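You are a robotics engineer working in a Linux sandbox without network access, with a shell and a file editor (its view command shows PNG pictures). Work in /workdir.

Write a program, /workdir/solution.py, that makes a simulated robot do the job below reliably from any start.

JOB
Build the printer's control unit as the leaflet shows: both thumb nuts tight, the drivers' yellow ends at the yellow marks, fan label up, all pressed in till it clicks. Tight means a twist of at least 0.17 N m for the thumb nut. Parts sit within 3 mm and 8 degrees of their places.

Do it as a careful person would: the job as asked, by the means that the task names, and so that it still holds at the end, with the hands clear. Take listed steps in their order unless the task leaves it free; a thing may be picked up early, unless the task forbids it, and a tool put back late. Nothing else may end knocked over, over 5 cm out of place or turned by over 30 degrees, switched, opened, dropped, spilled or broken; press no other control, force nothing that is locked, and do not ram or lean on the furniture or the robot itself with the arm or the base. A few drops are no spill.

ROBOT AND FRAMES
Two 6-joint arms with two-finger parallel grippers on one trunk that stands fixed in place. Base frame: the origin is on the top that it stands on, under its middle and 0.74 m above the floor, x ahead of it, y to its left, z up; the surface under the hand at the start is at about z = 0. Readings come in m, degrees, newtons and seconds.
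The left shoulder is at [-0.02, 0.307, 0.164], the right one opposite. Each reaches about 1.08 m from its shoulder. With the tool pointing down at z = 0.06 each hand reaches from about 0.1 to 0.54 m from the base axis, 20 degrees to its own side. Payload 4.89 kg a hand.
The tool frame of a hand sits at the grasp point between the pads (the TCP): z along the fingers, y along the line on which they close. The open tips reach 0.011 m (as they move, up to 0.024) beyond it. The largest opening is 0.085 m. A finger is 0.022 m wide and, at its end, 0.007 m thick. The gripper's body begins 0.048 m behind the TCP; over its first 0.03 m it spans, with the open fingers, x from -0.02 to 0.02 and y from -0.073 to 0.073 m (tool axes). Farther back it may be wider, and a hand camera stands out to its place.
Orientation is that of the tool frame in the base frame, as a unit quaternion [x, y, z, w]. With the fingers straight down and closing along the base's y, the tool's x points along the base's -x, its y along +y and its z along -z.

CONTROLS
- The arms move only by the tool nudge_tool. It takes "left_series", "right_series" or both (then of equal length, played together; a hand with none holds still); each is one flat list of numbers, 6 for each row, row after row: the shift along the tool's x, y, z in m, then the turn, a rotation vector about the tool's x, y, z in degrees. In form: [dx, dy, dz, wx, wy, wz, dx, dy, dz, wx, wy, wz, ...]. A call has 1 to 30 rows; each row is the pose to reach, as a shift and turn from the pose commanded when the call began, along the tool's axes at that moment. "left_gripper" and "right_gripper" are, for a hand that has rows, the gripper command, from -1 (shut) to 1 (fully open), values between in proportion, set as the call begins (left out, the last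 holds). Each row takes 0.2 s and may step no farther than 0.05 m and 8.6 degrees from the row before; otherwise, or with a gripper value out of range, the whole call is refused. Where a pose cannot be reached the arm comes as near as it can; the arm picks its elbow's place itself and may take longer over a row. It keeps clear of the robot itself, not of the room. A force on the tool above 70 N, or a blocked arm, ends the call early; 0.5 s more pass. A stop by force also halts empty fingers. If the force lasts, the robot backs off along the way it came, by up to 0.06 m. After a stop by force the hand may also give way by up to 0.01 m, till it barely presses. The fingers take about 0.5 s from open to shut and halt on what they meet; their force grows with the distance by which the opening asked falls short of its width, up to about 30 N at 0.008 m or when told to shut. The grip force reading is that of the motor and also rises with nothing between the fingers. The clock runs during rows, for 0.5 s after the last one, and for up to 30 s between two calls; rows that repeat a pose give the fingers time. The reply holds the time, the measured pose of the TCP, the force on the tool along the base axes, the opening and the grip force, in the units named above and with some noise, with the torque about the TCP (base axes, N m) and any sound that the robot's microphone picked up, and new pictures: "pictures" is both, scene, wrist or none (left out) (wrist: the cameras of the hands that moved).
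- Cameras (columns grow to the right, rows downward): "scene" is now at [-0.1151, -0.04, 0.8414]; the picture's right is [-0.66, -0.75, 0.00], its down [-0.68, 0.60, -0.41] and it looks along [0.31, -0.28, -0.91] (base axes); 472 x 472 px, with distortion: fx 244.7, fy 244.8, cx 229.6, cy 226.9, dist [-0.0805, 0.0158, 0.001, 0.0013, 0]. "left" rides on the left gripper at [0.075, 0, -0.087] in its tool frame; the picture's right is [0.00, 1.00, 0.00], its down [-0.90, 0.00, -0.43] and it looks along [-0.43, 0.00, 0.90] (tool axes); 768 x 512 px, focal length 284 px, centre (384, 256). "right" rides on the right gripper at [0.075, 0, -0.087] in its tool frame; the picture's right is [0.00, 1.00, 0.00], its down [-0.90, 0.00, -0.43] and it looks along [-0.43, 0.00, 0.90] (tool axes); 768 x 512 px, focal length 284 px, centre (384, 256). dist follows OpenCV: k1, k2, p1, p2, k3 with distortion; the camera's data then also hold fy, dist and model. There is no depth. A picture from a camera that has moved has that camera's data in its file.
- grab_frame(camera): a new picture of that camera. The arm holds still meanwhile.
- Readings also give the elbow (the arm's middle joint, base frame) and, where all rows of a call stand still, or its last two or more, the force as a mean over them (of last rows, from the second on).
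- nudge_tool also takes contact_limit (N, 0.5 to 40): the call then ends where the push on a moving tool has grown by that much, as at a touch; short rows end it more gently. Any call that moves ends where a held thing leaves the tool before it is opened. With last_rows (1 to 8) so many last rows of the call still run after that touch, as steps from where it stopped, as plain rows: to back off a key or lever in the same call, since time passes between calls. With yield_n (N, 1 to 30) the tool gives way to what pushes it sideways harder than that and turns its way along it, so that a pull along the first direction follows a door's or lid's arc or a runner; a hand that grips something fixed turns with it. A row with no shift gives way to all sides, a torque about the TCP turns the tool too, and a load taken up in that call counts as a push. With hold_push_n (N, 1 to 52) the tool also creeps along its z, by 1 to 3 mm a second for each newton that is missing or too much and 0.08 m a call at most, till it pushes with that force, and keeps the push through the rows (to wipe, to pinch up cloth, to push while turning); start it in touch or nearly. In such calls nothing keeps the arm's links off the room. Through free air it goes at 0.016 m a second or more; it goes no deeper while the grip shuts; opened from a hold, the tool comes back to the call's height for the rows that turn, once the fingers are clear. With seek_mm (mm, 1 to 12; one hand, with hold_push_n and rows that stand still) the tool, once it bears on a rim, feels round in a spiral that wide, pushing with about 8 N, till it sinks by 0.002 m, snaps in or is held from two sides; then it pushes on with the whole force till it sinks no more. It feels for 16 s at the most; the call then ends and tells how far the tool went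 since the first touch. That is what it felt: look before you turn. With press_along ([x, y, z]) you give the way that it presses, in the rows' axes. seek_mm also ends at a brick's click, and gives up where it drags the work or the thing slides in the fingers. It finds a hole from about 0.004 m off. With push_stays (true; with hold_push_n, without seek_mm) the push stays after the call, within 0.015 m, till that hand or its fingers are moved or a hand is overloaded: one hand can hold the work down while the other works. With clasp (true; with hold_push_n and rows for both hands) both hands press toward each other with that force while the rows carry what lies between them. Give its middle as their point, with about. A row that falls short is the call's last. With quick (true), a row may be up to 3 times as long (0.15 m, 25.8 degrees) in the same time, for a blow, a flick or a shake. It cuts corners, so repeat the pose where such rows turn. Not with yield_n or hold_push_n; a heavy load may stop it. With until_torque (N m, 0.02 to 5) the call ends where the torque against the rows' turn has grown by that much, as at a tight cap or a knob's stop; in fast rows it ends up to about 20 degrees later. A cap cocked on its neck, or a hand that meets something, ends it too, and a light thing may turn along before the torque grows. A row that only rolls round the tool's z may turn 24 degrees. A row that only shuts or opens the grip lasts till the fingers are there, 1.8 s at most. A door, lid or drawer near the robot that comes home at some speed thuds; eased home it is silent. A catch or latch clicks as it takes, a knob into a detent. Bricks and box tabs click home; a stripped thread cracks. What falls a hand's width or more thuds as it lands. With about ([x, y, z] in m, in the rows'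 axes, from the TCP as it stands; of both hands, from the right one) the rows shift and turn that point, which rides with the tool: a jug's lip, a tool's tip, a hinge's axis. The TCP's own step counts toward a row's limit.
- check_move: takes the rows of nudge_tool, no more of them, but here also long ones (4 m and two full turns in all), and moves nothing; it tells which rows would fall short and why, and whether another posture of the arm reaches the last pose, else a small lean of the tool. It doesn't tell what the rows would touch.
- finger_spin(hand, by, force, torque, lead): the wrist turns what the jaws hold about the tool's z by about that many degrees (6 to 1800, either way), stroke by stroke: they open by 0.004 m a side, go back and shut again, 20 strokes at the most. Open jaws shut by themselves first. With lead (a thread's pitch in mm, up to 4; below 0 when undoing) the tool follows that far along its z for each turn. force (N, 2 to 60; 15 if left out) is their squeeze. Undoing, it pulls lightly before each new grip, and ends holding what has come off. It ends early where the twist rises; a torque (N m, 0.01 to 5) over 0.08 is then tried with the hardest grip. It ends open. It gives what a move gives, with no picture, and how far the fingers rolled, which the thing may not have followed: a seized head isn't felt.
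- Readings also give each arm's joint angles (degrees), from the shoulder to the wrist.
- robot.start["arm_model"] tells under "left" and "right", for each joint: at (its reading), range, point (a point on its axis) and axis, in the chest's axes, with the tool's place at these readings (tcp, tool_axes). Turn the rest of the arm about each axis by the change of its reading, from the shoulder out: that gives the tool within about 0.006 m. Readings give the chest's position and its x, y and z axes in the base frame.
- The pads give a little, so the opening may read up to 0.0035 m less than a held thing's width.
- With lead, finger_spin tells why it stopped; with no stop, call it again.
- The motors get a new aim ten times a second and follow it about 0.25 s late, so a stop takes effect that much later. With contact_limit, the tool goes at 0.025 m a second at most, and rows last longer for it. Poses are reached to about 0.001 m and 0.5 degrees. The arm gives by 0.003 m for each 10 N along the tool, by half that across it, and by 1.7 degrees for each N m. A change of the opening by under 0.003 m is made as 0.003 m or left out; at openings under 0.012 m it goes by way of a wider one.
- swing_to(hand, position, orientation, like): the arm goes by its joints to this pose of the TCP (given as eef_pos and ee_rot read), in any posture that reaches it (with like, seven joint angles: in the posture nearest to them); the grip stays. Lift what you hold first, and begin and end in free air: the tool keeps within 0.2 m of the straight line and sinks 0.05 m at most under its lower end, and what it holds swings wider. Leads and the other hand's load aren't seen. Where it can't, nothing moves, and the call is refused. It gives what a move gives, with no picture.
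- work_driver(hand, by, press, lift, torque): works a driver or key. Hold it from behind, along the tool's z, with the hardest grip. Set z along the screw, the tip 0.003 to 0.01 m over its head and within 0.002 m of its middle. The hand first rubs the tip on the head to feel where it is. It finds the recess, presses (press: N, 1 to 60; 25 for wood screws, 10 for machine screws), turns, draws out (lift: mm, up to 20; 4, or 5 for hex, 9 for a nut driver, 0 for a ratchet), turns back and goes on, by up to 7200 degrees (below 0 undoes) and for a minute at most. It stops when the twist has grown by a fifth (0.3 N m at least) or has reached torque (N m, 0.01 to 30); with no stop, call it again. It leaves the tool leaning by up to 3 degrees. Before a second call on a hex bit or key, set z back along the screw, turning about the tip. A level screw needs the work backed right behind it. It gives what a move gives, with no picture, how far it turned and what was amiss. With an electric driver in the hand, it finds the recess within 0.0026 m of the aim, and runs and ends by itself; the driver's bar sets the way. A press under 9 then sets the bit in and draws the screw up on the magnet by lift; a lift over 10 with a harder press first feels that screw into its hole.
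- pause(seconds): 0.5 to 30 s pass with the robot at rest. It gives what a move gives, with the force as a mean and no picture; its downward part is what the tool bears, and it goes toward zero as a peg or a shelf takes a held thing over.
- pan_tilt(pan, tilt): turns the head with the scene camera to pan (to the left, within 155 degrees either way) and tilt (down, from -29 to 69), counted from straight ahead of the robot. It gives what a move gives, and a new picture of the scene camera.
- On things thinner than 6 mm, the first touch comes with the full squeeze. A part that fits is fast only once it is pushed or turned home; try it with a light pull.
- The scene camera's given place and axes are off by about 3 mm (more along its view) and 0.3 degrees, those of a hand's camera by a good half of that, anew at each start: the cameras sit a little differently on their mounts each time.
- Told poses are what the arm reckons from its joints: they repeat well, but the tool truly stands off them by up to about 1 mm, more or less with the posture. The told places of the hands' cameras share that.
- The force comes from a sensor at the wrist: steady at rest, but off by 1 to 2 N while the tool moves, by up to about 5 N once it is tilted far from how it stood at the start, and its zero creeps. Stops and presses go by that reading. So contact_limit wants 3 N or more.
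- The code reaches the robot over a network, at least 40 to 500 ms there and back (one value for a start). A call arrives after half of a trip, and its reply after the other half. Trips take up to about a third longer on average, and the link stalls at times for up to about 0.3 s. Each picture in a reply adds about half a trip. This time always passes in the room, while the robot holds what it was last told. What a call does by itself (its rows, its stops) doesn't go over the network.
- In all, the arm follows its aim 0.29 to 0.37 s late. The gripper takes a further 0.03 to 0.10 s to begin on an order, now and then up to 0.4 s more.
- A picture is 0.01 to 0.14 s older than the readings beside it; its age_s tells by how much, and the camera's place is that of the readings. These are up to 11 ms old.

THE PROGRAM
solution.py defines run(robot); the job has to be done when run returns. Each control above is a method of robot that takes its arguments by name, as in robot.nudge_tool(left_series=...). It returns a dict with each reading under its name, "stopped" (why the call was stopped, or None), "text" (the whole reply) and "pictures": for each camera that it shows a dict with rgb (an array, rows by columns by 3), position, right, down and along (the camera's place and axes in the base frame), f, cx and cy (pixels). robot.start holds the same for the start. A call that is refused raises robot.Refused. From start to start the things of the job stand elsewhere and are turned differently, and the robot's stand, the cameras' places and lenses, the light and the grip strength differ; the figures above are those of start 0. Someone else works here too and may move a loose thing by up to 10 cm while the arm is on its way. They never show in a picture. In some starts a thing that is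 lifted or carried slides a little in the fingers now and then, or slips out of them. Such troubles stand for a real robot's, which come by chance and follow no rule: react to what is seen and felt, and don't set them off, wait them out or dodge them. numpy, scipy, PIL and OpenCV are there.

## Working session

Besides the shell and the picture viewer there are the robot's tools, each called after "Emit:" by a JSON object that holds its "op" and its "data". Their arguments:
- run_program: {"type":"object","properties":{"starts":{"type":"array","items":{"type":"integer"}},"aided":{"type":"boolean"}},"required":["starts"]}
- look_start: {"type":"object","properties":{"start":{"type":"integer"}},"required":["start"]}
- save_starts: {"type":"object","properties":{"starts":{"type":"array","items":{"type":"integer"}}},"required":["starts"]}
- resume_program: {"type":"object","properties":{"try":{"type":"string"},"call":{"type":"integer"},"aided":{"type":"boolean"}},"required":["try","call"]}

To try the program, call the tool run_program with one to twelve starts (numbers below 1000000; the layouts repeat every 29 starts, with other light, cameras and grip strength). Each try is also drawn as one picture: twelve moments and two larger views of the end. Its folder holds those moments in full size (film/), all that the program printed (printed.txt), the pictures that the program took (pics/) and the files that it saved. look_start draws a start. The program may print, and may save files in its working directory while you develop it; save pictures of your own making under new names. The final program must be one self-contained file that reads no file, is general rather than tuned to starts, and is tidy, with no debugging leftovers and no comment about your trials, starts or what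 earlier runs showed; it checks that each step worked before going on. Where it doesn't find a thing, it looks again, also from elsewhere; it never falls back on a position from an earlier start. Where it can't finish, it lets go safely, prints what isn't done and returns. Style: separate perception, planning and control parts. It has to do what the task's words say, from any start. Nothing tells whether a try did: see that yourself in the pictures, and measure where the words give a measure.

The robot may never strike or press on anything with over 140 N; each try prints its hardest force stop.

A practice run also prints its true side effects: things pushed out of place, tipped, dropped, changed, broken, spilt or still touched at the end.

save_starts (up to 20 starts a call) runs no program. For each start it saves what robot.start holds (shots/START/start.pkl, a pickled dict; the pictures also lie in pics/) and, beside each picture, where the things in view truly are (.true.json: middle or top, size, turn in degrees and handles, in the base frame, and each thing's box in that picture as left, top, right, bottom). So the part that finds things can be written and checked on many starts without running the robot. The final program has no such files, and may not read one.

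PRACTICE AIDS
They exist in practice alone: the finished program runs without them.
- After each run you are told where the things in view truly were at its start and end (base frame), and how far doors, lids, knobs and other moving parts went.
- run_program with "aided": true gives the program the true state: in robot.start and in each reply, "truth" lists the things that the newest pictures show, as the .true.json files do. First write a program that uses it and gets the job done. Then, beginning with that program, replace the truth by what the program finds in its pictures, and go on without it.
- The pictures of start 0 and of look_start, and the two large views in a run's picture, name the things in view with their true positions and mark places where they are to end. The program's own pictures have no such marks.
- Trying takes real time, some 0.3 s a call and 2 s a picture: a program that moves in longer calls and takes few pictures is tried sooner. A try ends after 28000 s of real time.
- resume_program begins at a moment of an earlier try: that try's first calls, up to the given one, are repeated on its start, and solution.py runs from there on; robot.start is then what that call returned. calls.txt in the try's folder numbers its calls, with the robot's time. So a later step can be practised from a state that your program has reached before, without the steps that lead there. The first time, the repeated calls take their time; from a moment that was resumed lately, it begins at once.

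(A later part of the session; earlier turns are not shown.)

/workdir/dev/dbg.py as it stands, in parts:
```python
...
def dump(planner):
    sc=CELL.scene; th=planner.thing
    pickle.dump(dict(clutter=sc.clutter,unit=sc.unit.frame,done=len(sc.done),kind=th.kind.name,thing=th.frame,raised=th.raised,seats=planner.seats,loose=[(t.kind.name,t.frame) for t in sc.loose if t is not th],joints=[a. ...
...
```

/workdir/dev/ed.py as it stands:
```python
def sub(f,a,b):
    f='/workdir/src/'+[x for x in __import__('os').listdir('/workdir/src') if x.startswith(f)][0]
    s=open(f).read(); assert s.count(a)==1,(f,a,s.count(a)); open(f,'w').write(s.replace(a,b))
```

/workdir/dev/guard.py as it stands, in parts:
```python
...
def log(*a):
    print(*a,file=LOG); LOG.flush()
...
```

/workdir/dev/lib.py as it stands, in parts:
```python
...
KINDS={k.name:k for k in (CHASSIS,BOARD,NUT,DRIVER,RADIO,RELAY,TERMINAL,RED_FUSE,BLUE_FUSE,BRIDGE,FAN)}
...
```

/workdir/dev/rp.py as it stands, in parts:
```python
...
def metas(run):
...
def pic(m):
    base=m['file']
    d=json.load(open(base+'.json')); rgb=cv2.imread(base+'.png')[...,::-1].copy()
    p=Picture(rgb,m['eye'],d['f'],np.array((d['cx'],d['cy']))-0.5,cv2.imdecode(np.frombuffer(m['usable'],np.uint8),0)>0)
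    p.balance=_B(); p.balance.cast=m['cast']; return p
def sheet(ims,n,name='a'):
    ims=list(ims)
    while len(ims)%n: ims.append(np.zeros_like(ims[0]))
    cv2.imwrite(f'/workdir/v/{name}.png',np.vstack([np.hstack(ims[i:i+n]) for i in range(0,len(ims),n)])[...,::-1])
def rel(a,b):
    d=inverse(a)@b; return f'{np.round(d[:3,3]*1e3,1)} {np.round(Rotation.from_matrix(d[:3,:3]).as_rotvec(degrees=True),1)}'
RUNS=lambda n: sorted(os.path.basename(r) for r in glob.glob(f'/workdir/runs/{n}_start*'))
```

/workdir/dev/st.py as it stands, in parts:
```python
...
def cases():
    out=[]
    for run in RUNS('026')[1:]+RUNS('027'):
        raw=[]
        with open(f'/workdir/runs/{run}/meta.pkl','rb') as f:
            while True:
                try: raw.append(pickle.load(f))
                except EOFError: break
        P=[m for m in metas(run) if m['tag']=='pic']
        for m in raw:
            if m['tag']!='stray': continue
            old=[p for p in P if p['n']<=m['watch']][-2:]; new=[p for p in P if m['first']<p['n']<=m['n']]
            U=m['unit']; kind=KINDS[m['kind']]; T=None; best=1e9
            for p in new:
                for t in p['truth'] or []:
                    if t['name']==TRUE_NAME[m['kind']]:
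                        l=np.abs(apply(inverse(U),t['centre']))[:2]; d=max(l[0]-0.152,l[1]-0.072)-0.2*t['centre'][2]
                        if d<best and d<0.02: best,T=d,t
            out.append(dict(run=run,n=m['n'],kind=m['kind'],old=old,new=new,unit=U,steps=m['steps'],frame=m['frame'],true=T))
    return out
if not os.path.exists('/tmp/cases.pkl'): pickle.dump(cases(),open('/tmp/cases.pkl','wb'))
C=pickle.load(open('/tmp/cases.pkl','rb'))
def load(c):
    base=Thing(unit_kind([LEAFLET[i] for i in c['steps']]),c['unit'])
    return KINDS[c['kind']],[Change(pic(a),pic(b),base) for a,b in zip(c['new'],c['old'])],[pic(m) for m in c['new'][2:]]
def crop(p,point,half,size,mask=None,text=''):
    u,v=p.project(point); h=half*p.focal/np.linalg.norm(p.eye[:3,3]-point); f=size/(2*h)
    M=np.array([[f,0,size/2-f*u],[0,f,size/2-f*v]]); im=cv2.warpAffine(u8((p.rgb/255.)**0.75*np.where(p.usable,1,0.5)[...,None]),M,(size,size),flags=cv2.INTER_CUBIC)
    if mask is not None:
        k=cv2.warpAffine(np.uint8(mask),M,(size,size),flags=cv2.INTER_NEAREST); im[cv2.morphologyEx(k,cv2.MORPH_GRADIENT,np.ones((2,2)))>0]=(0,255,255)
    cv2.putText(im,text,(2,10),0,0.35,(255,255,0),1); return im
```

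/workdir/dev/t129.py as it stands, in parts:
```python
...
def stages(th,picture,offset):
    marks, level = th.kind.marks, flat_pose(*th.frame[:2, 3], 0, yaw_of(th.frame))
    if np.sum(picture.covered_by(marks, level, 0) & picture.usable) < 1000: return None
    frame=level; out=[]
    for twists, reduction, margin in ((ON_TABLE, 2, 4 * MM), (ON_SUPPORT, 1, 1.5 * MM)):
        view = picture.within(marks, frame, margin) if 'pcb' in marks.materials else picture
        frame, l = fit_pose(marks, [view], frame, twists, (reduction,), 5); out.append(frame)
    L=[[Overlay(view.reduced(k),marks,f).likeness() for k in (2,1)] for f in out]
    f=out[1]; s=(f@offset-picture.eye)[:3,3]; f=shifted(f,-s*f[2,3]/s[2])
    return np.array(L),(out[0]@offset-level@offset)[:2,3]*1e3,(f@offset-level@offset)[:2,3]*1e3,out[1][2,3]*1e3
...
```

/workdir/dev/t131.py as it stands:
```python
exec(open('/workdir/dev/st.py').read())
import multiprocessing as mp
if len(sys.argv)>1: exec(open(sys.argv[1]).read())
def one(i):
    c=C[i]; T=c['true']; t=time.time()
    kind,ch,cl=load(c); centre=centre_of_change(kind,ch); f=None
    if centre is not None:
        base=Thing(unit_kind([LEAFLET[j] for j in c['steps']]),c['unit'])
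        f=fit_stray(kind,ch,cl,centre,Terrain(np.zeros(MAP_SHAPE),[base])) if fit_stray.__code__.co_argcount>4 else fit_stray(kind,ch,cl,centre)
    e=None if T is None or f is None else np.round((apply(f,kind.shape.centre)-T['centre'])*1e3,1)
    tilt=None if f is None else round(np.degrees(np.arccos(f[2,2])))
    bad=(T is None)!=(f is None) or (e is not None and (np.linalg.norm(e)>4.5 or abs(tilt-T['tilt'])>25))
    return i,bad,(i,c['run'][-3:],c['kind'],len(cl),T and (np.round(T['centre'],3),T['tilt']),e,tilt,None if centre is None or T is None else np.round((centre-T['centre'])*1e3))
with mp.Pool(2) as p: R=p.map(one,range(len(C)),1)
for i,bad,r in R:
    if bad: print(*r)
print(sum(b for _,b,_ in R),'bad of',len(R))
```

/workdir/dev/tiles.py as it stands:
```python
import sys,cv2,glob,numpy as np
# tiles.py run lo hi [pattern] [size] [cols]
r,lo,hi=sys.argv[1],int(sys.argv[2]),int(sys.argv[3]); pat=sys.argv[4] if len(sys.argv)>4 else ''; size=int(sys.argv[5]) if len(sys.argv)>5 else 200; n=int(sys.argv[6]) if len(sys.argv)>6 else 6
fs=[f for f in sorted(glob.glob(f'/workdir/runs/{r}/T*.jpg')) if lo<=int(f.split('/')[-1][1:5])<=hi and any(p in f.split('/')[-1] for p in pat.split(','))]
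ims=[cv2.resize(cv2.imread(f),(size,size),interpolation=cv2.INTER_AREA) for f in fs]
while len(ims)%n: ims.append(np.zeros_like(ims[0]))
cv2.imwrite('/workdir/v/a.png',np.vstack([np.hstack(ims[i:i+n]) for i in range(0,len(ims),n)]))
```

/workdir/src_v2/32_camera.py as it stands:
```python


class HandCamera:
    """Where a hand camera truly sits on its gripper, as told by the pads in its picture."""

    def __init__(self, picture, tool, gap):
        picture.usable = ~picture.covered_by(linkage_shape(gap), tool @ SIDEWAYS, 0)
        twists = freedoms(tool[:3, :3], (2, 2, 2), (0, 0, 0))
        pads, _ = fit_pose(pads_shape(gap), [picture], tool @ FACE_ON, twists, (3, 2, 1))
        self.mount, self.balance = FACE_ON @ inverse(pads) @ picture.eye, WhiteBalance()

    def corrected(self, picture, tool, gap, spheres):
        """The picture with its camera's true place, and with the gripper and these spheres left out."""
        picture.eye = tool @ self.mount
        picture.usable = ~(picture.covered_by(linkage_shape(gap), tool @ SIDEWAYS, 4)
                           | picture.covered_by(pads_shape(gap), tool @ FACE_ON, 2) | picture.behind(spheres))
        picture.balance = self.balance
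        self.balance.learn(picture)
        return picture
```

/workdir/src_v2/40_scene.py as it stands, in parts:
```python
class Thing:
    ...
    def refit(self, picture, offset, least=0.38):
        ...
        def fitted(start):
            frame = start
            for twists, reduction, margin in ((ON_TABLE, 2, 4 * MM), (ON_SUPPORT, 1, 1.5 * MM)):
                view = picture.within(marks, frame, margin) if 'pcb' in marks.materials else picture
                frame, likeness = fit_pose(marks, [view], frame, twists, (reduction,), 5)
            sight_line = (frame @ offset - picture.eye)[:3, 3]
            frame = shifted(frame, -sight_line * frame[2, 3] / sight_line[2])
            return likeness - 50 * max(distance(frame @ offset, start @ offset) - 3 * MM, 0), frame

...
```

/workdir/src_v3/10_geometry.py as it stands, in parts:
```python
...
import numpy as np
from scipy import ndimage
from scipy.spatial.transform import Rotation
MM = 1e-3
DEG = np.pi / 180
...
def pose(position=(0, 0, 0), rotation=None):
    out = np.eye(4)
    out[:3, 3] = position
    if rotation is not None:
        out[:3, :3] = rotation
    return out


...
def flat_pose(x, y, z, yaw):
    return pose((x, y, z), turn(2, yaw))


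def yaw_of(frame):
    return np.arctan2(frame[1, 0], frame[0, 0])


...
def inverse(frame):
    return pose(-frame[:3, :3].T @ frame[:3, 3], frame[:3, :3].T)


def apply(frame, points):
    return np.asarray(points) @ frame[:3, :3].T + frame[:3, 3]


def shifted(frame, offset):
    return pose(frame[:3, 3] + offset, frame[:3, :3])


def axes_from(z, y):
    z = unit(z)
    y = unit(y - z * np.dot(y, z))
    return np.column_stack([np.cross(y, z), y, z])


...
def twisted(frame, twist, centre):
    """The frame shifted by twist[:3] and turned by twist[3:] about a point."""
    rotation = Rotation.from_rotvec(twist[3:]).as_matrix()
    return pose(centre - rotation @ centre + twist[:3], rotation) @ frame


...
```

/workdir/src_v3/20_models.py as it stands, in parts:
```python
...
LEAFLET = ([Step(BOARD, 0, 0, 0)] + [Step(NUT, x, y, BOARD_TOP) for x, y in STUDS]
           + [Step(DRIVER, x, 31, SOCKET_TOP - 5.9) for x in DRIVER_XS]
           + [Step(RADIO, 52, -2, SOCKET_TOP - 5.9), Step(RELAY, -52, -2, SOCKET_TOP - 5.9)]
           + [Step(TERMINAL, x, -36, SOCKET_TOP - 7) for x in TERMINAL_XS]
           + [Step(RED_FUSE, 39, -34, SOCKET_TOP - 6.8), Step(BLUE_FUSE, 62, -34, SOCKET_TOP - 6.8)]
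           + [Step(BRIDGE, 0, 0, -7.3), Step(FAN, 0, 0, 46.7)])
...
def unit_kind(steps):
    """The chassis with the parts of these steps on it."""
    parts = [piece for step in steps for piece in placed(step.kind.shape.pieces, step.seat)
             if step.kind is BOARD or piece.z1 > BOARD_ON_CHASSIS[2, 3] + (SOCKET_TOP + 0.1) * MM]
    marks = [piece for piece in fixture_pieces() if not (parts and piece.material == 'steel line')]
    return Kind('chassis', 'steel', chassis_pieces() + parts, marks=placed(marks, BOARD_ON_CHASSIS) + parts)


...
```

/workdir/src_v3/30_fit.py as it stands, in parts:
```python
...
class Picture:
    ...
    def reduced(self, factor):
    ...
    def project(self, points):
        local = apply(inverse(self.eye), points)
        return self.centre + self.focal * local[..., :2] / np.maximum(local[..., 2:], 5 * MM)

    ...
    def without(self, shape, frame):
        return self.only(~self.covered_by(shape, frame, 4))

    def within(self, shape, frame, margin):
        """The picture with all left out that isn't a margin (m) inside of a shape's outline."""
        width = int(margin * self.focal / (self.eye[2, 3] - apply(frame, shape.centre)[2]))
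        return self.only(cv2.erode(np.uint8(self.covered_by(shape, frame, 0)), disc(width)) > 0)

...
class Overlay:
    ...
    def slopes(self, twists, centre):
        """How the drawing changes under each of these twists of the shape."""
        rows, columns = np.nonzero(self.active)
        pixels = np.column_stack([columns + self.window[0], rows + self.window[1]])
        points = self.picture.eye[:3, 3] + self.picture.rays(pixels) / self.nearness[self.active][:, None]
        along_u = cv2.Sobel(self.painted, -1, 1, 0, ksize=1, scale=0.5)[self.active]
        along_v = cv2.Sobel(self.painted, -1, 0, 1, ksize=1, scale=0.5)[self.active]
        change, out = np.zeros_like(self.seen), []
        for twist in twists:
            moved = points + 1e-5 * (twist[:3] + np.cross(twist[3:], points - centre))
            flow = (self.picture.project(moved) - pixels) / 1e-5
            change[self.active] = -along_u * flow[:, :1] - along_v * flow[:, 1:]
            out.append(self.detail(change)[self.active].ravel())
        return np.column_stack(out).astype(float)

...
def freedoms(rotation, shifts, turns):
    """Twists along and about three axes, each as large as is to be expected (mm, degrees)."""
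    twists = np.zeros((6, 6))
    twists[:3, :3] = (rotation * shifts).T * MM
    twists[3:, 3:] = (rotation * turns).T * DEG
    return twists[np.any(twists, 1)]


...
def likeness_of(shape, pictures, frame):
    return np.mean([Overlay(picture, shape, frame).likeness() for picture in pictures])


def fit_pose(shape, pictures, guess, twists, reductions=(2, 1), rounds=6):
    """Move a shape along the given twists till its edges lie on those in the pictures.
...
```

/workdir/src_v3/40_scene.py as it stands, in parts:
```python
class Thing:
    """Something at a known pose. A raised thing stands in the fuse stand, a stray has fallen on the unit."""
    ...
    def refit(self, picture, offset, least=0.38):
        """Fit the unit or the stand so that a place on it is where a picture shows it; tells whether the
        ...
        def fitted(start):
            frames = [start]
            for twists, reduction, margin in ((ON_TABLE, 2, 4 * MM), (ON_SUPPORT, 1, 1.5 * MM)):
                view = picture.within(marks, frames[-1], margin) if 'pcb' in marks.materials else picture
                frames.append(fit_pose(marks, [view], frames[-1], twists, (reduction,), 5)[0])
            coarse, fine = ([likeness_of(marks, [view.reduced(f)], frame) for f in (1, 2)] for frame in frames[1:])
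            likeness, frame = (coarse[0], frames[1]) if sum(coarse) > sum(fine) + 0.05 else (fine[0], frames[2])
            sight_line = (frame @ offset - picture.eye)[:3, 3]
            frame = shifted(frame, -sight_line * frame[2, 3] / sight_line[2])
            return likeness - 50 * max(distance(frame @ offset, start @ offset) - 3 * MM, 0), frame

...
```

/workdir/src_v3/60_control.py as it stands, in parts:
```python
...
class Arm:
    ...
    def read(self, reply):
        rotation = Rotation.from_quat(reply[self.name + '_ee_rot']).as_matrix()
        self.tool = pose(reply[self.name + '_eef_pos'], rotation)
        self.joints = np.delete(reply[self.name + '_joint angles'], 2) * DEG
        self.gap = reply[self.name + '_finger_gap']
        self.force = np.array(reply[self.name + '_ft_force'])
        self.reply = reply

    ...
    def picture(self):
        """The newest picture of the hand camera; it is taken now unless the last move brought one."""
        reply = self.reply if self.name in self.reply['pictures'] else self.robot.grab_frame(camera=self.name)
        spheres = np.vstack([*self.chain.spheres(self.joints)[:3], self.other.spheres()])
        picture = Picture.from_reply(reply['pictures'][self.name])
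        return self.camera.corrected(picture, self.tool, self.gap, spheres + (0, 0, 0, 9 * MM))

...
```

View /workdir/v/a.png

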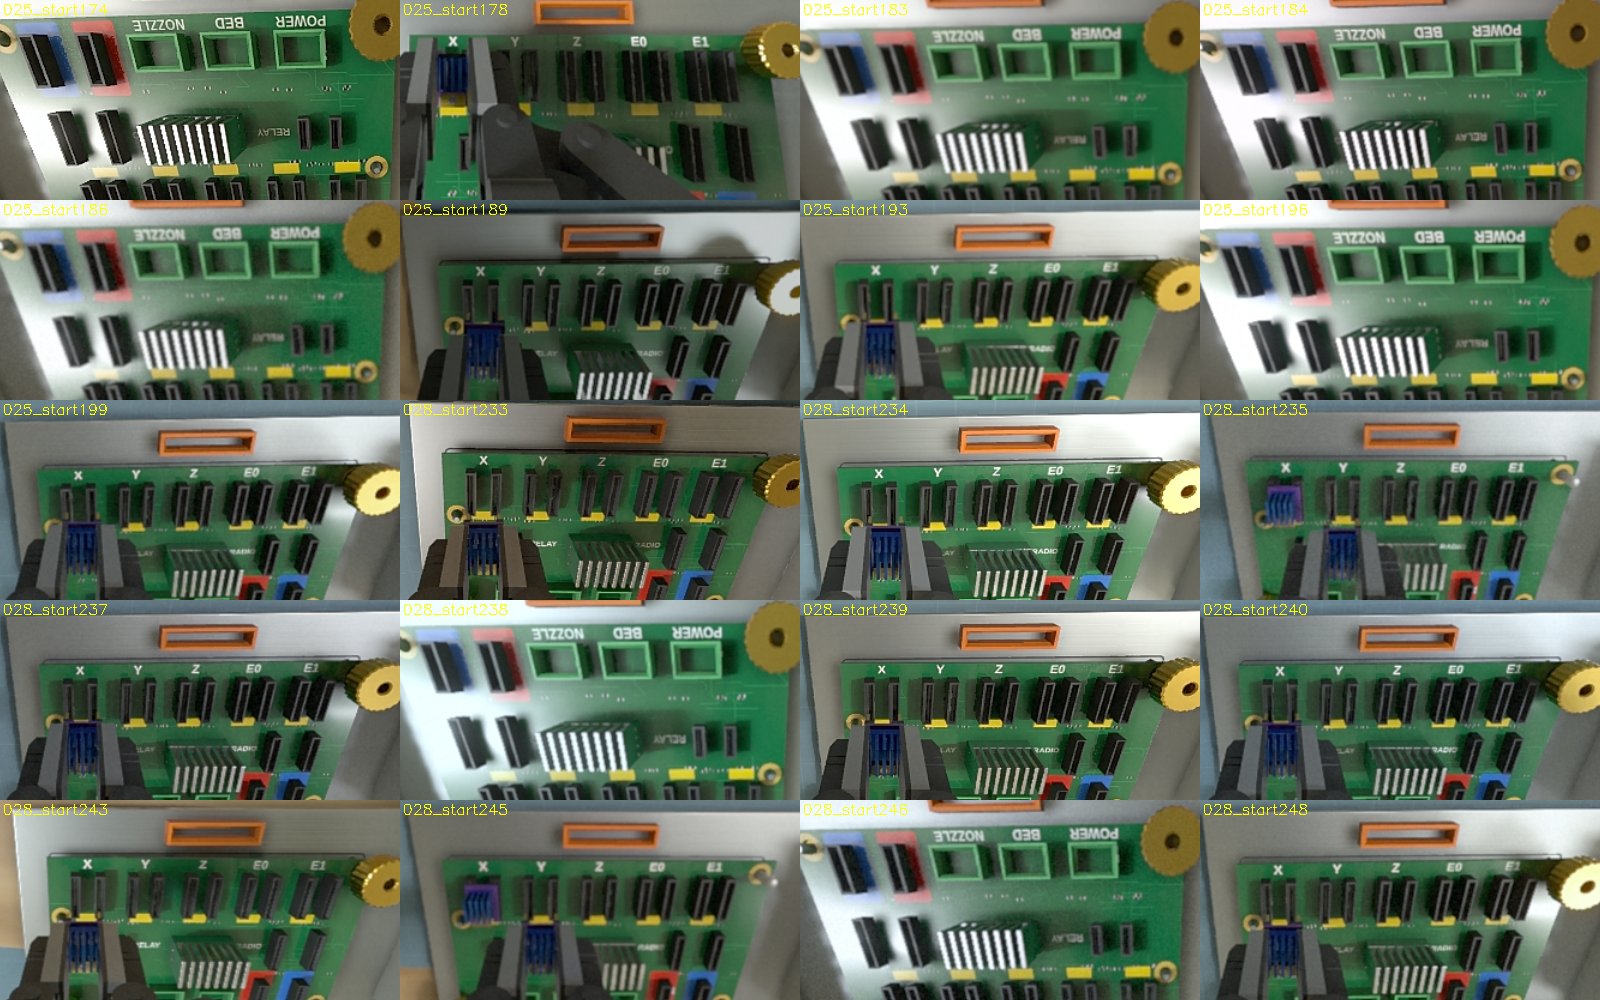

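```bash
cd /workdir; cat > dev/t137.py <<'EOF'
exec(open('/workdir/dev/rp.py').read())
import multiprocessing as mp
from scipy.optimize import minimize
cv2.setNumThreads(1)
out=pickle.load(open('/tmp/refits.pkl','rb'))
def one(m):
    p=pic(m); kind=unit_kind([LEAFLET[i] for i in m['steps']]); marks=kind.marks; off=m['offset']
    level=flat_pose(*m['before'][:2,3],0,yaw_of(m['before'])); s=f"{m['run'][-3:]} {m['n']:3d}"
    T=[t for t in m['truth'] if t['name']=='controller chassis'][0]; s+=f" true {np.round(level[:3,:3].T@(T['centre']-apply(level,unit_kind([]).shape.centre))*1e3,1)[:2]}"
    view=p.within(marks,level,3*MM); t=time.time()
    for red in (2,1):
        v=view.reduced(red); f=lambda a: -likeness_of(marks,[v],level@off@flat_pose(a[0]*MM,a[1]*MM,0,a[2]*DEG*0.7)@inverse(off))
        r=minimize(f,np.zeros(3),method='Nelder-Mead',options=dict(initial_simplex=np.vstack([np.zeros(3),np.eye(3)]),xatol=0.15,fatol=0.003,maxfev=60)); s+=f" | {-r.fun:.2f} {np.round(r.x,1)} {r.nfev}"
    return s+f' {time.time()-t:.1f}s'
with mp.Pool(2) as P: print('\n'.join(P.map(one,out)))
EOF
time python dev/t137.py
```

```text
233 344 true [-2.4  1. ] | 0.51 [-0.8  0.6  0.2] 29 | 0.54 [-0.8  0.9  1.2] 45 2.7s
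234 180 true [-1.3 -2.2] | 0.69 [-0.7 -4.   0.9] 60 | 0.64 [-0.8 -3.9  0.9] 60 3.1s
234 217 true [ 0.4 -0.6] | 0.68 [ 1.1 -1.   0.1] 41 | 0.65 [ 1.1 -0.9  0. ] 35 2.0s
234 294 true [ 0.1 -0.5] | 0.74 [ 0.9 -0.8 -0.3] 36 | 0.66 [ 0.7 -0.7 -0.2] 36 1.9s
234 329 true [ 0.6 -0.4] | 0.74 [ 1.2 -0.3 -0.2] 41 | 0.66 [ 1.2 -0.3  0. ] 36 1.8s
235 190 true [-1.   0.8] | 0.62 [-1.1  1.6  0.9] 45 | 0.55 [-1.2  1.4  0.8] 43 3.1s
235 228 true [-2.1  2. ] | 0.61 [-2.4  2.5  1.9] 52 | 0.49 [-1.3  3.4  2.7] 60 2.4s
235 280 true [-2.   1.4] | 0.62 [-2.6  2.1  2.1] 41 | 0.51 [-1.3  1.9  2.1] 52 2.3s
235 421 true [-0.2  0. ] | 0.65 [0.1 0.3 0.2] 38 | 0.58 [0.1 0.4 0.1] 35 1.6s
235 457 true [ 1.2 -2.2] | 0.64 [ 2.  -1.5 -1.3] 40 | 0.59 [ 2.  -1.7 -1.2] 46 2.1s
235 547 true [-0.1 -0.5] | 0.69 [ 0.3 -0.1  0.3] 23 | 0.61 [ 0.  -0.5 -0. ] 32 2.1s
235 582 true [ 4.3 -1.6] | 0.72 [ 4.6 -1.1 -0.6] 59 | 0.33 [-0.4 -0.3  0.9] 44 2.9s
237 168 true [ 1.3 -1.1] | 0.73 [ 0.8 -1.9  0.9] 33 | 0.69 [ 0.9 -1.7  0.7] 34 1.6s
245  83 true [-0.   0.6] | 0.66 [-0.3  0.7  0.1] 29 | 0.75 [-0.3  1.1  0. ] 45 3.1s
245 403 true [0.2 0.3] | 0.68 [-0.5  1.3 -0.4] 26 | 0.70 [-0.4  1.  -0.2] 29 1.2s
245 506 true [ 0.  -0.9] | 0.70 [-1.  -0.1  0.2] 42 | 0.68 [-0.6 -0.3 -0.1] 37 1.7s
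245 541 true [0.  0.3] | 0.71 [-0.4  1.2 -0.3] 35 | 0.71 [-0.3  1.  -0.1] 28 1.3s
245 595 true [-0.2 -1. ] | 0.68 [-1.1 -0.8  0.2] 43 | 0.62 [-0.9 -0.8  0.2] 38 1.7s
249  65 true [ 0.7 -0.9] | 0.63 [ 0.3 -0.2  0.4] 42 | 0.54 [-0.2 -1.2 -0.1] 41 1.8s
real	0m21.896s
user	0m39.556s
sys	0m2.372s
```

```bash
cd /workdir; cat > /tmp/e4.py <<'EOF'
exec(open('/workdir/dev/ed.py').read())
s=open('/workdir/src/30_fit.py').read()
s+='''

def climb(shape, picture, guess, twists, trials):
    """Like fit_pose, but by trying poses out for their likeness: slower, and not misled by shadows."""
    def frame_at(amounts):
        return twisted(guess, amounts @ twists, apply(guess, shape.centre))

    simplex = np.vstack([np.zeros(len(twists)), np.eye(len(twists))])
    best = optimize.minimize(lambda amounts: -likeness_of(shape, [picture], frame_at(amounts)), simplex[0], method='Nelder-Mead',
                             options={'initial_simplex': simplex, 'xatol': 0.2, 'fatol': 0.004, 'maxfev': trials})
    return frame_at(best.x), -best.fun
'''
open('/workdir/src/30_fit.py','w').write(s)
EOF
python /tmp/e4.py; grep -n "^from scipy\|^import" src/10_geometry.py; sed -i 's/^from scipy import ndimage$/from scipy import ndimage, optimize/' src/10_geometry.py
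cat > dev/t138.py <<'EOF'
exec(open('/workdir/dev/rp.py').read())
import multiprocessing as mp
cv2.setNumThreads(1)
cases=[]
for run in RUNS('028'):
    M={m['n']:m for m in metas(run) if m['tag']=='refit' and m['kind']=='chassis'}; last=None; feel=0
    for l in open(f'/workdir/runs/{run}/log.txt'):
        w=l.split()
        if ' refit ' in l: last=int(w[0][1:]) if 'chassis' in l else None; feel=0
        if ' feel ' in l: feel=1
        if ' feed ' in l and ' True ' in l and last in M and 'board' not in l:
            v=np.array(re.findall(r'\[([^\]]*)\]',l)[1].split(),float); cases.append((M[last],l.split('feed ')[1][:6],feel,v))
cases=[c for i,c in enumerate(cases) if c[2] or i%3==0]
def one(c):
    m,name,feel,v=c
    p=pic(m); kind=unit_kind([LEAFLET[i] for i in m['steps']]); marks=kind.marks; off=m['offset']; t=time.time()
    hand=[h for h in HM[m['run']] if h['n']==m['n']]
    if hand: h=hand[-1]; p=p.without(KINDS[h['kind']].shape,h['tool']@(h['frame'] if h['frame'] is not None else h['expected']))
    view=p.within(marks,m['frame'],2*MM); l0=likeness_of(marks,[view],m['frame'])
    f,l=climb(marks,view,m['frame'],freedoms(np.eye(3),(0.8,0.8,0.8),(0,0,0.5)),50)
    sl=(f@off-p.eye)[:3,3]; f=shifted(f,-sl*f[2,3]/sl[2])
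    d=(inverse(m['frame']@off)@f@off)[:2,3]*1e3
    return m['run'][-3:],m['n'],name,feel,round(l0,2),round(l,2),np.round(d,1),v[:2],round(time.time()-t,1)
HM={run:[m for m in metas(run) if m['tag']=='hand'] for run in RUNS('028')}
with mp.Pool(2) as P: R=P.map(one,cases,1)
pickle.dump(R,open('/tmp/R.pkl','wb'))
for r in R:
    if r[3]: print(*r)
for feel in (0,1):
    d=np.array([r[6] for r in R if r[3]==feel]); v=np.array([r[7] for r in R if r[3]==feel]); print(feel,len(d),'rms shift',np.sqrt((d**2).mean(0)),'old err',np.sqrt((v**2).mean(0)),'new err',np.sqrt(((v-d)**2).mean(0)))
EOF
python dev/t138.py > /tmp/t138.out 2>&1 &
sleep 1; grep -v "inhand\|refit" runs/028_start246/log.txt | sed -n '/===== radio/,/===== relay/p;/===== red/,/===== blue/p' | cut -c1-200
```

```text
1:import contextlib
2:import functools
3:import itertools
4:import re
7:import cv2
8:import numpy as np
9:from scipy import ndimage
10:from scipy.spatial.transform import Rotation
[293 1014s] ===== radio wall 1467 cpu 103 mem 146
[296 1023s] examine radio L0.85 A0.60 B0.98 OK [ 0.5049 -0.3579  0.0097] [ 0.    0.98 -0.17] [ 0.6 -0.2 -0.9] [ 0.  -7.7  1.4] [('radio module', [0.1, -0.1, -0.7], 100)]
[296 1023s] plan radio left table ROUGH lean 0 0 w 24.2 area 307 [ 0.4785 -0.3136] 2.4s
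[299 1036s] see radio L0.92 A0.55 B0.99 OK [ 0.505  -0.3578  0.0097] [ 0.    0.98 -0.17] [0.1 0.  0.1] [-0.  0. -0.] [('radio module', [-0.0, -0.2, -0.7], 100)]
[303 1043s] picked 0.0244
[306 1053s] let_go radio foot z -0.3 F [-0.3 -0.4  0.6]
[308 1056s] plan radio right table  lean 51 49 w 16.9 area 60 [ 0.466 -0.346] 0.9s
[311 1067s] see radio L0.94 A0.38 B0.99 OK [ 0.4782 -0.2957  0.0097] [-0.    0.98 -0.17] [-0.4 -0.1 -0.4] [ 0.   0.2 -0. ] [('radio module', [-0.2, -0.3, -0.7], 100)]
[315 1076s] picked 0.0169
[318 1084s] let_go radio foot z 0.6 F [-1.2  0.2  0.8]
[320 1087s] plan radio right final  lean 0 0 w 16.9 area 160 [ 0.3187 -0.4454] 1.0s
[324 1095s] see radio L0.61 A0.36 B1.00 NO [ 0.4662 -0.3451  0.0186] [0. 0. 1.] [-0.2 -0.9 -0. ] [ 0.   0.  -0.4] [('radio module', [-0.2, 0.1, 0.4], 0)]
[325 1097s] examine radio L0.90 A0.62 B1.00 OK [ 0.466  -0.3443  0.0186] [0. 0. 1.] [ 0.  -1.7  0. ] [ 0.   0.  -0.5] [('radio module', [0.0, -0.7, 0.4], 0)]
[329 1105s] picked 0.0169
[335 1122s] feel radio True rim 5.3 probes 1 moved [-0.3  0.1 -5.1] F [-2.7  1.7  7.7]
[335 1122s] feed radio True short 0.0 calls 2 [-0.4  0.4  0.2] [0.3 0.1 0.2] tool [ 0.4 -0.4 -0. ]
[336 1123s] press [16, 26, 36, 44] calls 0 click True moved [ 0.   0.  -0.3] gap 0.0169
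[336 1123s] let_go radio foot z 17.4 F [1.1 3.3 1.4]
[338 1126s] result True
[338 1126s] ===== relay wall 1597 cpu 115 mem 138
[482 1464s] ===== red fuse wall 2082 cpu 161 mem 193
[486 1472s] examine red fu L0.86 A0.75 B1.00 OK [ 0.4981 -0.1802  0.0025] [1. 0. 0.] [0.  0.7 0. ] [-2.6  0.  -0. ] [('blade fuse', [0.9, 0.2, 0.5], 90)]
[486 1472s] plan red fuse left table  lean 0 0 w 18.8 area 51 [ 0.4962 -0.1832] 1.9s
[490 1485s] see red fu L0.38 A0.43 B0.93 NO [ 0.501  -0.1871  0.0095] [0. 0. 1.] [-2.5 -1.8 16.8] [ 2.2 90.   2.2] [('blade fuse', [-2.0, 7.1, -6.5], 90)]
[491 1487s] examine red fu L0.32 A0.42 B0.76 NO [ 0.4981 -0.1836  0.0094] [0. 1. 0.] [6.9 4.4 4.2] [ 18.8 -18.8  88.6] [('blade fuse', [0.9, 3.6, -6.4], 90)]
[492 1490s] examine red fu L0.37 A0.37 B0.95 NO [ 0.5011 -0.1793  0.0025] [1. 0. 0.] [ 0.  -2.8 -0.5] [1. 0. 0.] [('blade fuse', [-2.1, -0.7, 0.5], 90)]
[492 1490s] TROUBLE the red fuse is not where it was ['carry_out', 'move_on', 'pick']
[507 1537s] survey [ 0.3208 -0.4432 -0.    ] -89 ['fan bridge', 'fuse stand'] 56s
[511 1550s] stray red fuse (array([ 0.3306, -0.4426,  0.0455]), array([-0.15, -0.77,  0.62]), [('controller chassis', [-9.6, -0.4, -25.5], 0), ('radio module', [-11.6, -3.4, -8.5], 0)]) 24s
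[511 1550s] plan red fuse left table ROUGH lean 50 50 w 14.5 area 86 [ 0.4714 -0.3542] 0.2s
[518 1571s] TROUBLE the red fuse is not in the fingers as it should be ['carry_out', 'move_on', 'pick', 'check']
[533 1617s] survey [ 0.3204 -0.4436  0.    ] -89 ['fan bridge', 'fuse stand'] 57s
[537 1630s] stray red fuse (array([ 0.3294, -0.4489,  0.048 ]), array([ 0.24,  0.96, -0.12]), [('controller chassis', [-8.4, 5.9, -28.0], 0), ('radio module', [-10.4, 1.9, -10.0], 5)]) 23s
[537 1630s] plan red fuse left table ROUGH lean 18 18 w 14.2 area 266 [ 0.4676 -0.3537] 1.7s
[546 1654s] picked 0.0096
[550 1666s] TROUBLE the left hand met something ['carry_out', 'move_on', 'set_down', 'reach', 'creep']
[554 1673s] TROUBLE the left hand met something ['look_round', 'free_hands', 'put_aside', 'set_down', 'reach', 'creep']
[554 1673s] result False
[558 1679s] TROUBLE the left hand met something ['free_hands', 'put_aside', 'set_down', 'reach', 'creep']
[558 1679s] ===== blue fuse wall 2367 cpu 199 mem 197
```

```bash
cd /workdir; python dev/tiles.py 028_start246 484 540 see,stray 200 8; cp v/a.png v/b.png; cat > dev/t139.py <<'EOF'
exec(open('/workdir/dev/st.py').read().replace("RUNS('026')[1:]+RUNS('027')","RUNS('028')").replace('/tmp/cases.pkl','/tmp/cases28.pkl'))
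ims=[]
for i,c in enumerate(C):
    T=c['true']; kind=KINDS[c['kind']]
    if c['frame'] is not None or T is not None:
        e=None if T is None or c['frame'] is None else np.round((apply(c['frame'],kind.shape.centre)-T['centre'])*1e3,1)
        print(i,c['run'][-3:],c['n'],c['kind'],T and (T['centre'],T['tilt']),e)
        kind,ch,cl=load(c); pt=apply(c['frame'],kind.shape.centre) if c['frame'] is not None else np.array(T['centre'])
        ims+=[crop(x.picture,pt,0.06,200,x.changed,f"{i} {c['run'][-3:]} {c['kind']}") for x in ch]+[crop(pic(m),pt,0.06,200) for m in c['old']]
print(len(C)); sheet(ims,8)
b=cv2.imread('/workdir/v/b.png'); a=cv2.imread('/workdir/v/a.png'); b=np.pad(b,((0,0),(0,max(a.shape[1]-b.shape[1],0)),(0,0))); cv2.imwrite('/workdir/v/a.png',np.vstack([b,a]))
EOF
python dev/t139.py
```

```text
0 233 247 driver ([0.233, -0.102, 0.03], 0) None
6 234 320 driver ([0.344, -0.432, 0.03], 0) None
7 234 355 driver ([0.344, -0.432, 0.03], 0) None
9 235 159 thumb nut ([0.287, -0.003, 0.025], 0) None
10 235 216 thumb nut ([0.287, -0.003, 0.025], 0) None
11 235 254 thumb nut ([0.287, -0.003, 0.025], 0) None
12 235 449 driver ([0.358, -0.078, 0.03], 0) None
13 235 485 driver ([0.358, -0.078, 0.03], 0) None
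16 237 196 driver ([0.301, 0.022, 0.03], 0) None
17 237 316 driver ([0.301, -0.007, 0.03], 0) None
18 238 250 driver ([0.352, -0.388, 0.03], 0) None
20 239 296 driver ([0.295, -0.064, 0.03], 0) None
21 239 321 driver ([0.295, -0.064, 0.03], 0) None
22 240 333 driver ([0.345, -0.061, 0.03], 0) None
26 245 62 thumb nut ([0.29, 0.042, 0.025], 0) [-0.2 -0.4 -0.7]
29 245 193 thumb nut ([0.209, 0.037, 0.025], 0) None
30 245 311 thumb nut ([0.208, 0.037, 0.025], 0) None
31 245 338 thumb nut ([0.208, 0.037, 0.025], 0) None
33 245 531 driver ([0.283, 0.025, 0.03], 0) None
34 245 566 driver ([0.283, 0.025, 0.03], 0) None
35 245 621 driver ([0.284, -0.004, 0.03], 0) None
36 245 708 driver ([0.286, -0.063, 0.03], 0) None
38 246 511 red fuse None None
39 246 537 red fuse None None
40 249 91 thumb nut ([0.213, 0.029, 0.025], 0) None
41 249 114 thumb nut ([0.213, 0.029, 0.025], 0) None
42 249 267 driver ([0.286, -0.013, 0.03], 0) [-114.3 -135.1  -18.5]
43 249 654 blue fuse ([0.222, -0.087, 0.027], 0) None
44
```

View /workdir/v/a.png

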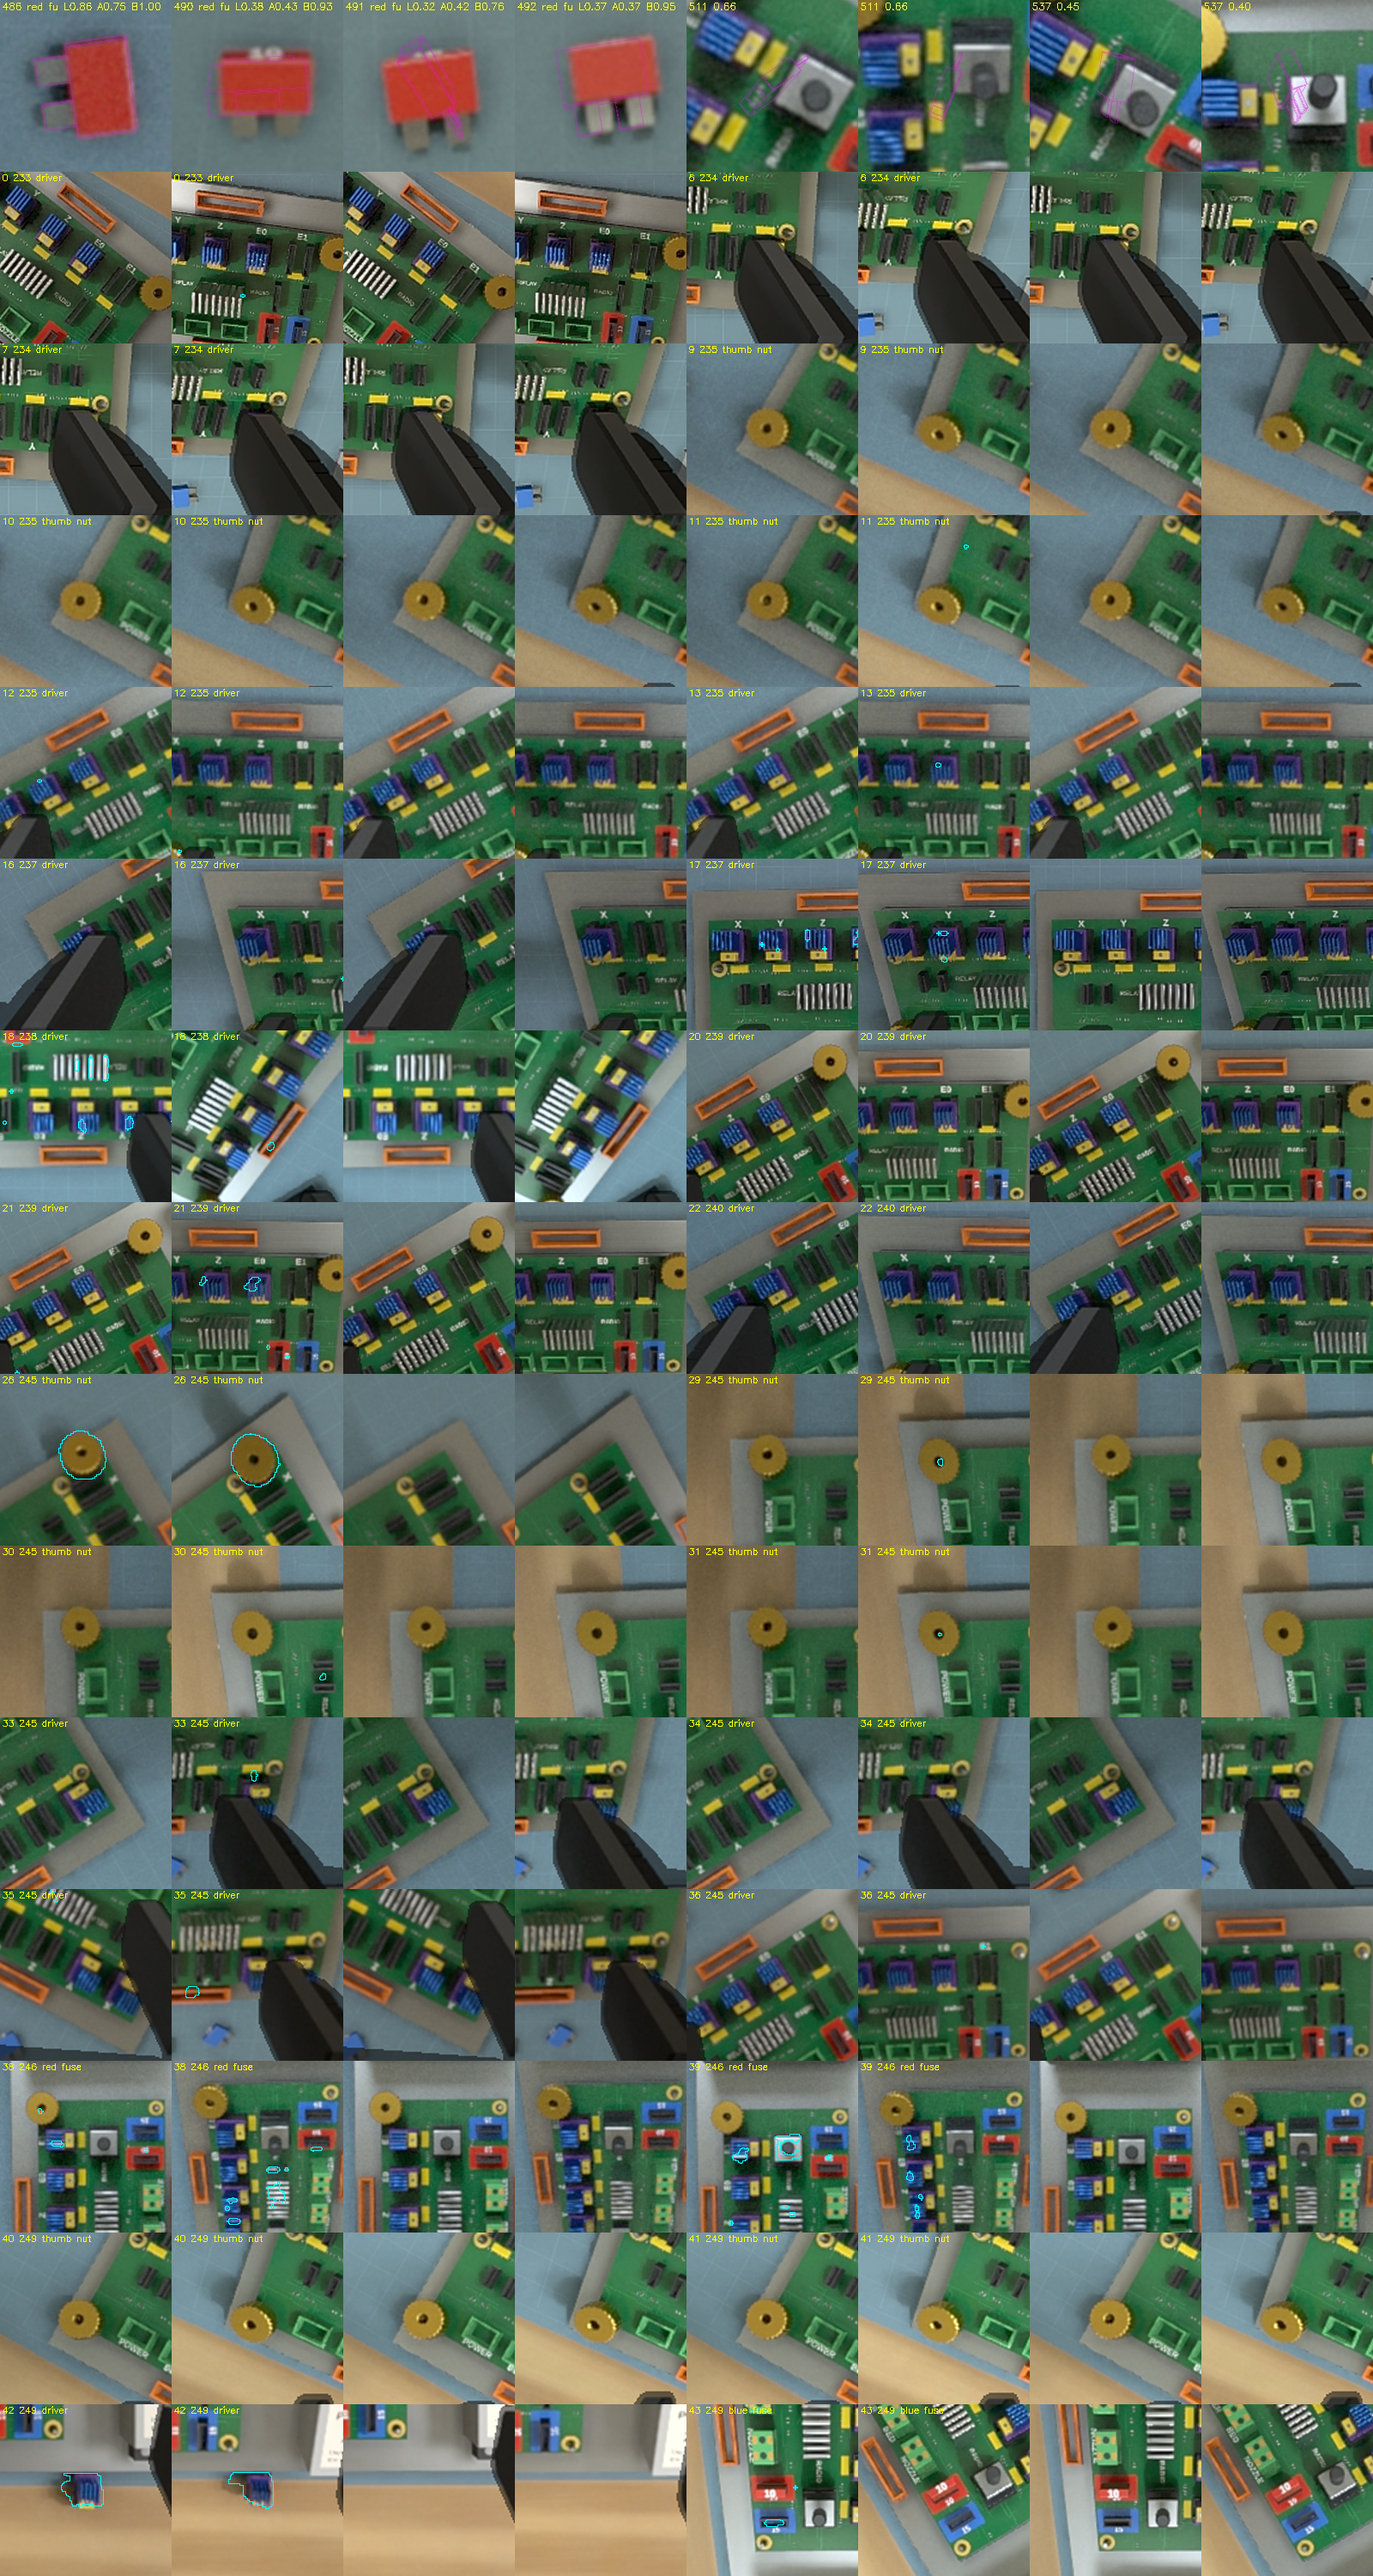

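```bash
cd /workdir; pkill -f t138; cat src/32_camera.py; grep -n "def axes_from" -A6 src/10_geometry.py; grep -n "def inverse" -A4 src/10_geometry.py; python - <<'EOF'
import pickle,numpy as np
for m in pickle.load(open('/tmp/refits.pkl','rb'))[::3]:
    R=m['eye'][:3,:3]; print(m['run'],np.abs(R.T@R-np.eye(3)).max())
EOF
```

```text
class HandCamera:
    """Where a hand camera truly sits on its gripper, as told by the open pads in its first pictures."""

    def __init__(self, picture, tool, gap):
        self.mounts, self.weights, self.balance = [], [], WhiteBalance()
        self.calibrate(picture, tool, gap)

    def calibrate(self, picture, tool, gap):
        view = picture.only(~picture.covered_by(linkage_shape(gap), tool @ SIDEWAYS, 0))
        twists = freedoms(tool[:3, :3], (2, 2, 2), (0, 0, 0))
        pads, likeness = fit_pose(pads_shape(gap), [view], tool @ FACE_ON, twists, (3, 2, 1))
        self.mounts.append(FACE_ON @ inverse(pads) @ picture.eye)
        self.weights.append(max(likeness, 0.01) ** 12)
        self.mount = np.average(self.mounts, 0, self.weights)

    def corrected(self, picture, tool, gap, spheres):
        """The picture with its camera's true place, and with the gripper and these spheres left out."""
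        if gap > FULL_GAP - 1 * MM and len(self.mounts) < 12:
            self.calibrate(picture, tool, gap)
        picture.eye = tool @ self.mount
        picture.usable = ~(picture.covered_by(linkage_shape(gap), tool @ SIDEWAYS, 4)
                           | picture.covered_by(pads_shape(gap), tool @ FACE_ON, 2) | picture.behind(spheres))
        picture.balance = self.balance
        self.balance.learn(picture)
        return picture
66:def axes_from(z, y):
67-    z = unit(z)
68-    y = unit(y - z * np.dot(y, z))
69-    return np.column_stack([np.cross(y, z), y, z])
70-
71-
72-def angle_between(a, b):
54:def inverse(frame):
55-    return pose(-frame[:3, :3].T @ frame[:3, 3], frame[:3, :3].T)
56-
57-
58-def apply(frame, points):
028_start233 3.217507278274745e-06
028_start234 2.271599277015035e-06
028_start235 2.4824714378590684e-06
028_start235 2.482471437748046e-06
028_start237 2.897514322031114e-06
028_start245 3.1902095046776324e-06
028_start249 6.3945833991274625e-06
```

```bash
cd /workdir; cp src_v3/30_fit.py src/30_fit.py; cp src_v3/10_geometry.py src/10_geometry.py; cat > /tmp/e5.py <<'EOF'
exec(open('/workdir/dev/ed.py').read())
sub('32','''        self.mount = np.average(self.mounts, 0, self.weights)
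''','''        mean = np.average(self.mounts, 0, self.weights)
        self.mount = pose(mean[:3, 3], axes_from(mean[:3, 2], mean[:3, 1]))
''')
sub('30','''        change, out = np.zeros_like(self.seen), []
''','''        change, pixels, out = np.zeros_like(self.seen), self.picture.project(points), []
''')
sub('40','''            frames = [start]
''','''            frame = start
''')
sub('40','''                view = picture.within(marks, frames[-1], margin) if 'pcb' in marks.materials else picture
                frames.append(fit_pose(marks, [view], frames[-1], twists, (reduction,), 5)[0])
            coarse, fine = ([likeness_of(marks, [view.reduced(f)], frame) for f in (1, 2)] for frame in frames[1:])
            likeness, frame = (coarse[0], frames[1]) if sum(coarse) > sum(fine) + 0.05 else (fine[0], frames[2])
''','''                view = picture.within(marks, frame, margin) if 'pcb' in marks.materials else picture
                frame, likeness = fit_pose(marks, [view], frame, twists, (reduction,), 5)
''')
EOF
python /tmp/e5.py; cat > dev/t133.py <<'EOF'
exec(open('/workdir/dev/rp.py').read())
cv2.setNumThreads(1)
for m in pickle.load(open('/tmp/refits.pkl','rb')):
    p=pic(m); kind=unit_kind([LEAFLET[i] for i in m['steps']]); off=m['offset']; th=Thing(kind,m['before']); t=time.time(); ok=th.refit(p,off)
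    print(m['run'][-3:],m['n'],ok,round(likeness_of(kind.marks,[p],th.frame),2),rel(m['before']@off,th.frame@off),f'{time.time()-t:.1f}')
EOF
python dev/t133.py; (python dev/t131.py > /tmp/t131.out 2>&1 &)
```

```text
233 344 True 0.5 [-2.5 -0.1  0. ] [0. 0. 0.] 1.9
234 180 True 0.53 [-1.6 -4.3  0. ] [0.  0.  0.9] 0.5
234 217 True 0.54 [ 0.5 -1.   0. ] [0.  0.  0.1] 0.4
234 294 True 0.63 [ 0.3 -0.9  0. ] [ 0.   0.  -0.1] 0.5
234 329 True 0.63 [ 0.8 -0.3 -0. ] [0.  0.  0.1] 0.4
235 190 True 0.56 [-1.5  1.6 -0. ] [0.  0.  0.7] 1.5
235 228 True 0.49 [-3.3  2.9 -0. ] [0.  0.  1.7] 1.0
235 280 True 0.52 [-2.9  1.9 -0. ] [0.  0.  1.3] 0.9
235 421 True 0.58 [-0.1  0.7 -0. ] [0.  0.  0.1] 0.7
235 457 True 0.59 [ 1.8 -1.5 -0. ] [ 0.   0.  -0.8] 0.7
235 547 True 0.6 [-0.1 -0.2 -0. ] [0. 0. 0.] 0.3
235 582 True 0.6 [ 4.3 -1.1  0. ] [ 0.   0.  -0.4] 1.1
237 168 True 0.71 [ 0.8 -1.7  0. ] [0.  0.  0.5] 0.3
245 83 True 0.65 [-0.3  1.2  0. ] [ 0.   0.  -0.1] 0.5
245 403 True 0.61 [-0.  1. -0.] [ 0.   0.  -0.1] 0.3
245 506 True 0.63 [-0.4 -0.2  0. ] [ 0.  0. -0.] 0.3
245 541 True 0.66 [-0.2  1.   0. ] [ 0.   0.  -0.1] 0.3
245 595 True 0.61 [-0.8 -0.8 -0. ] [0. 0. 0.] 0.4
249 65 True 0.53 [-0.  -1.1 -0. ] [ 0.  0. -0.] 0.7
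```

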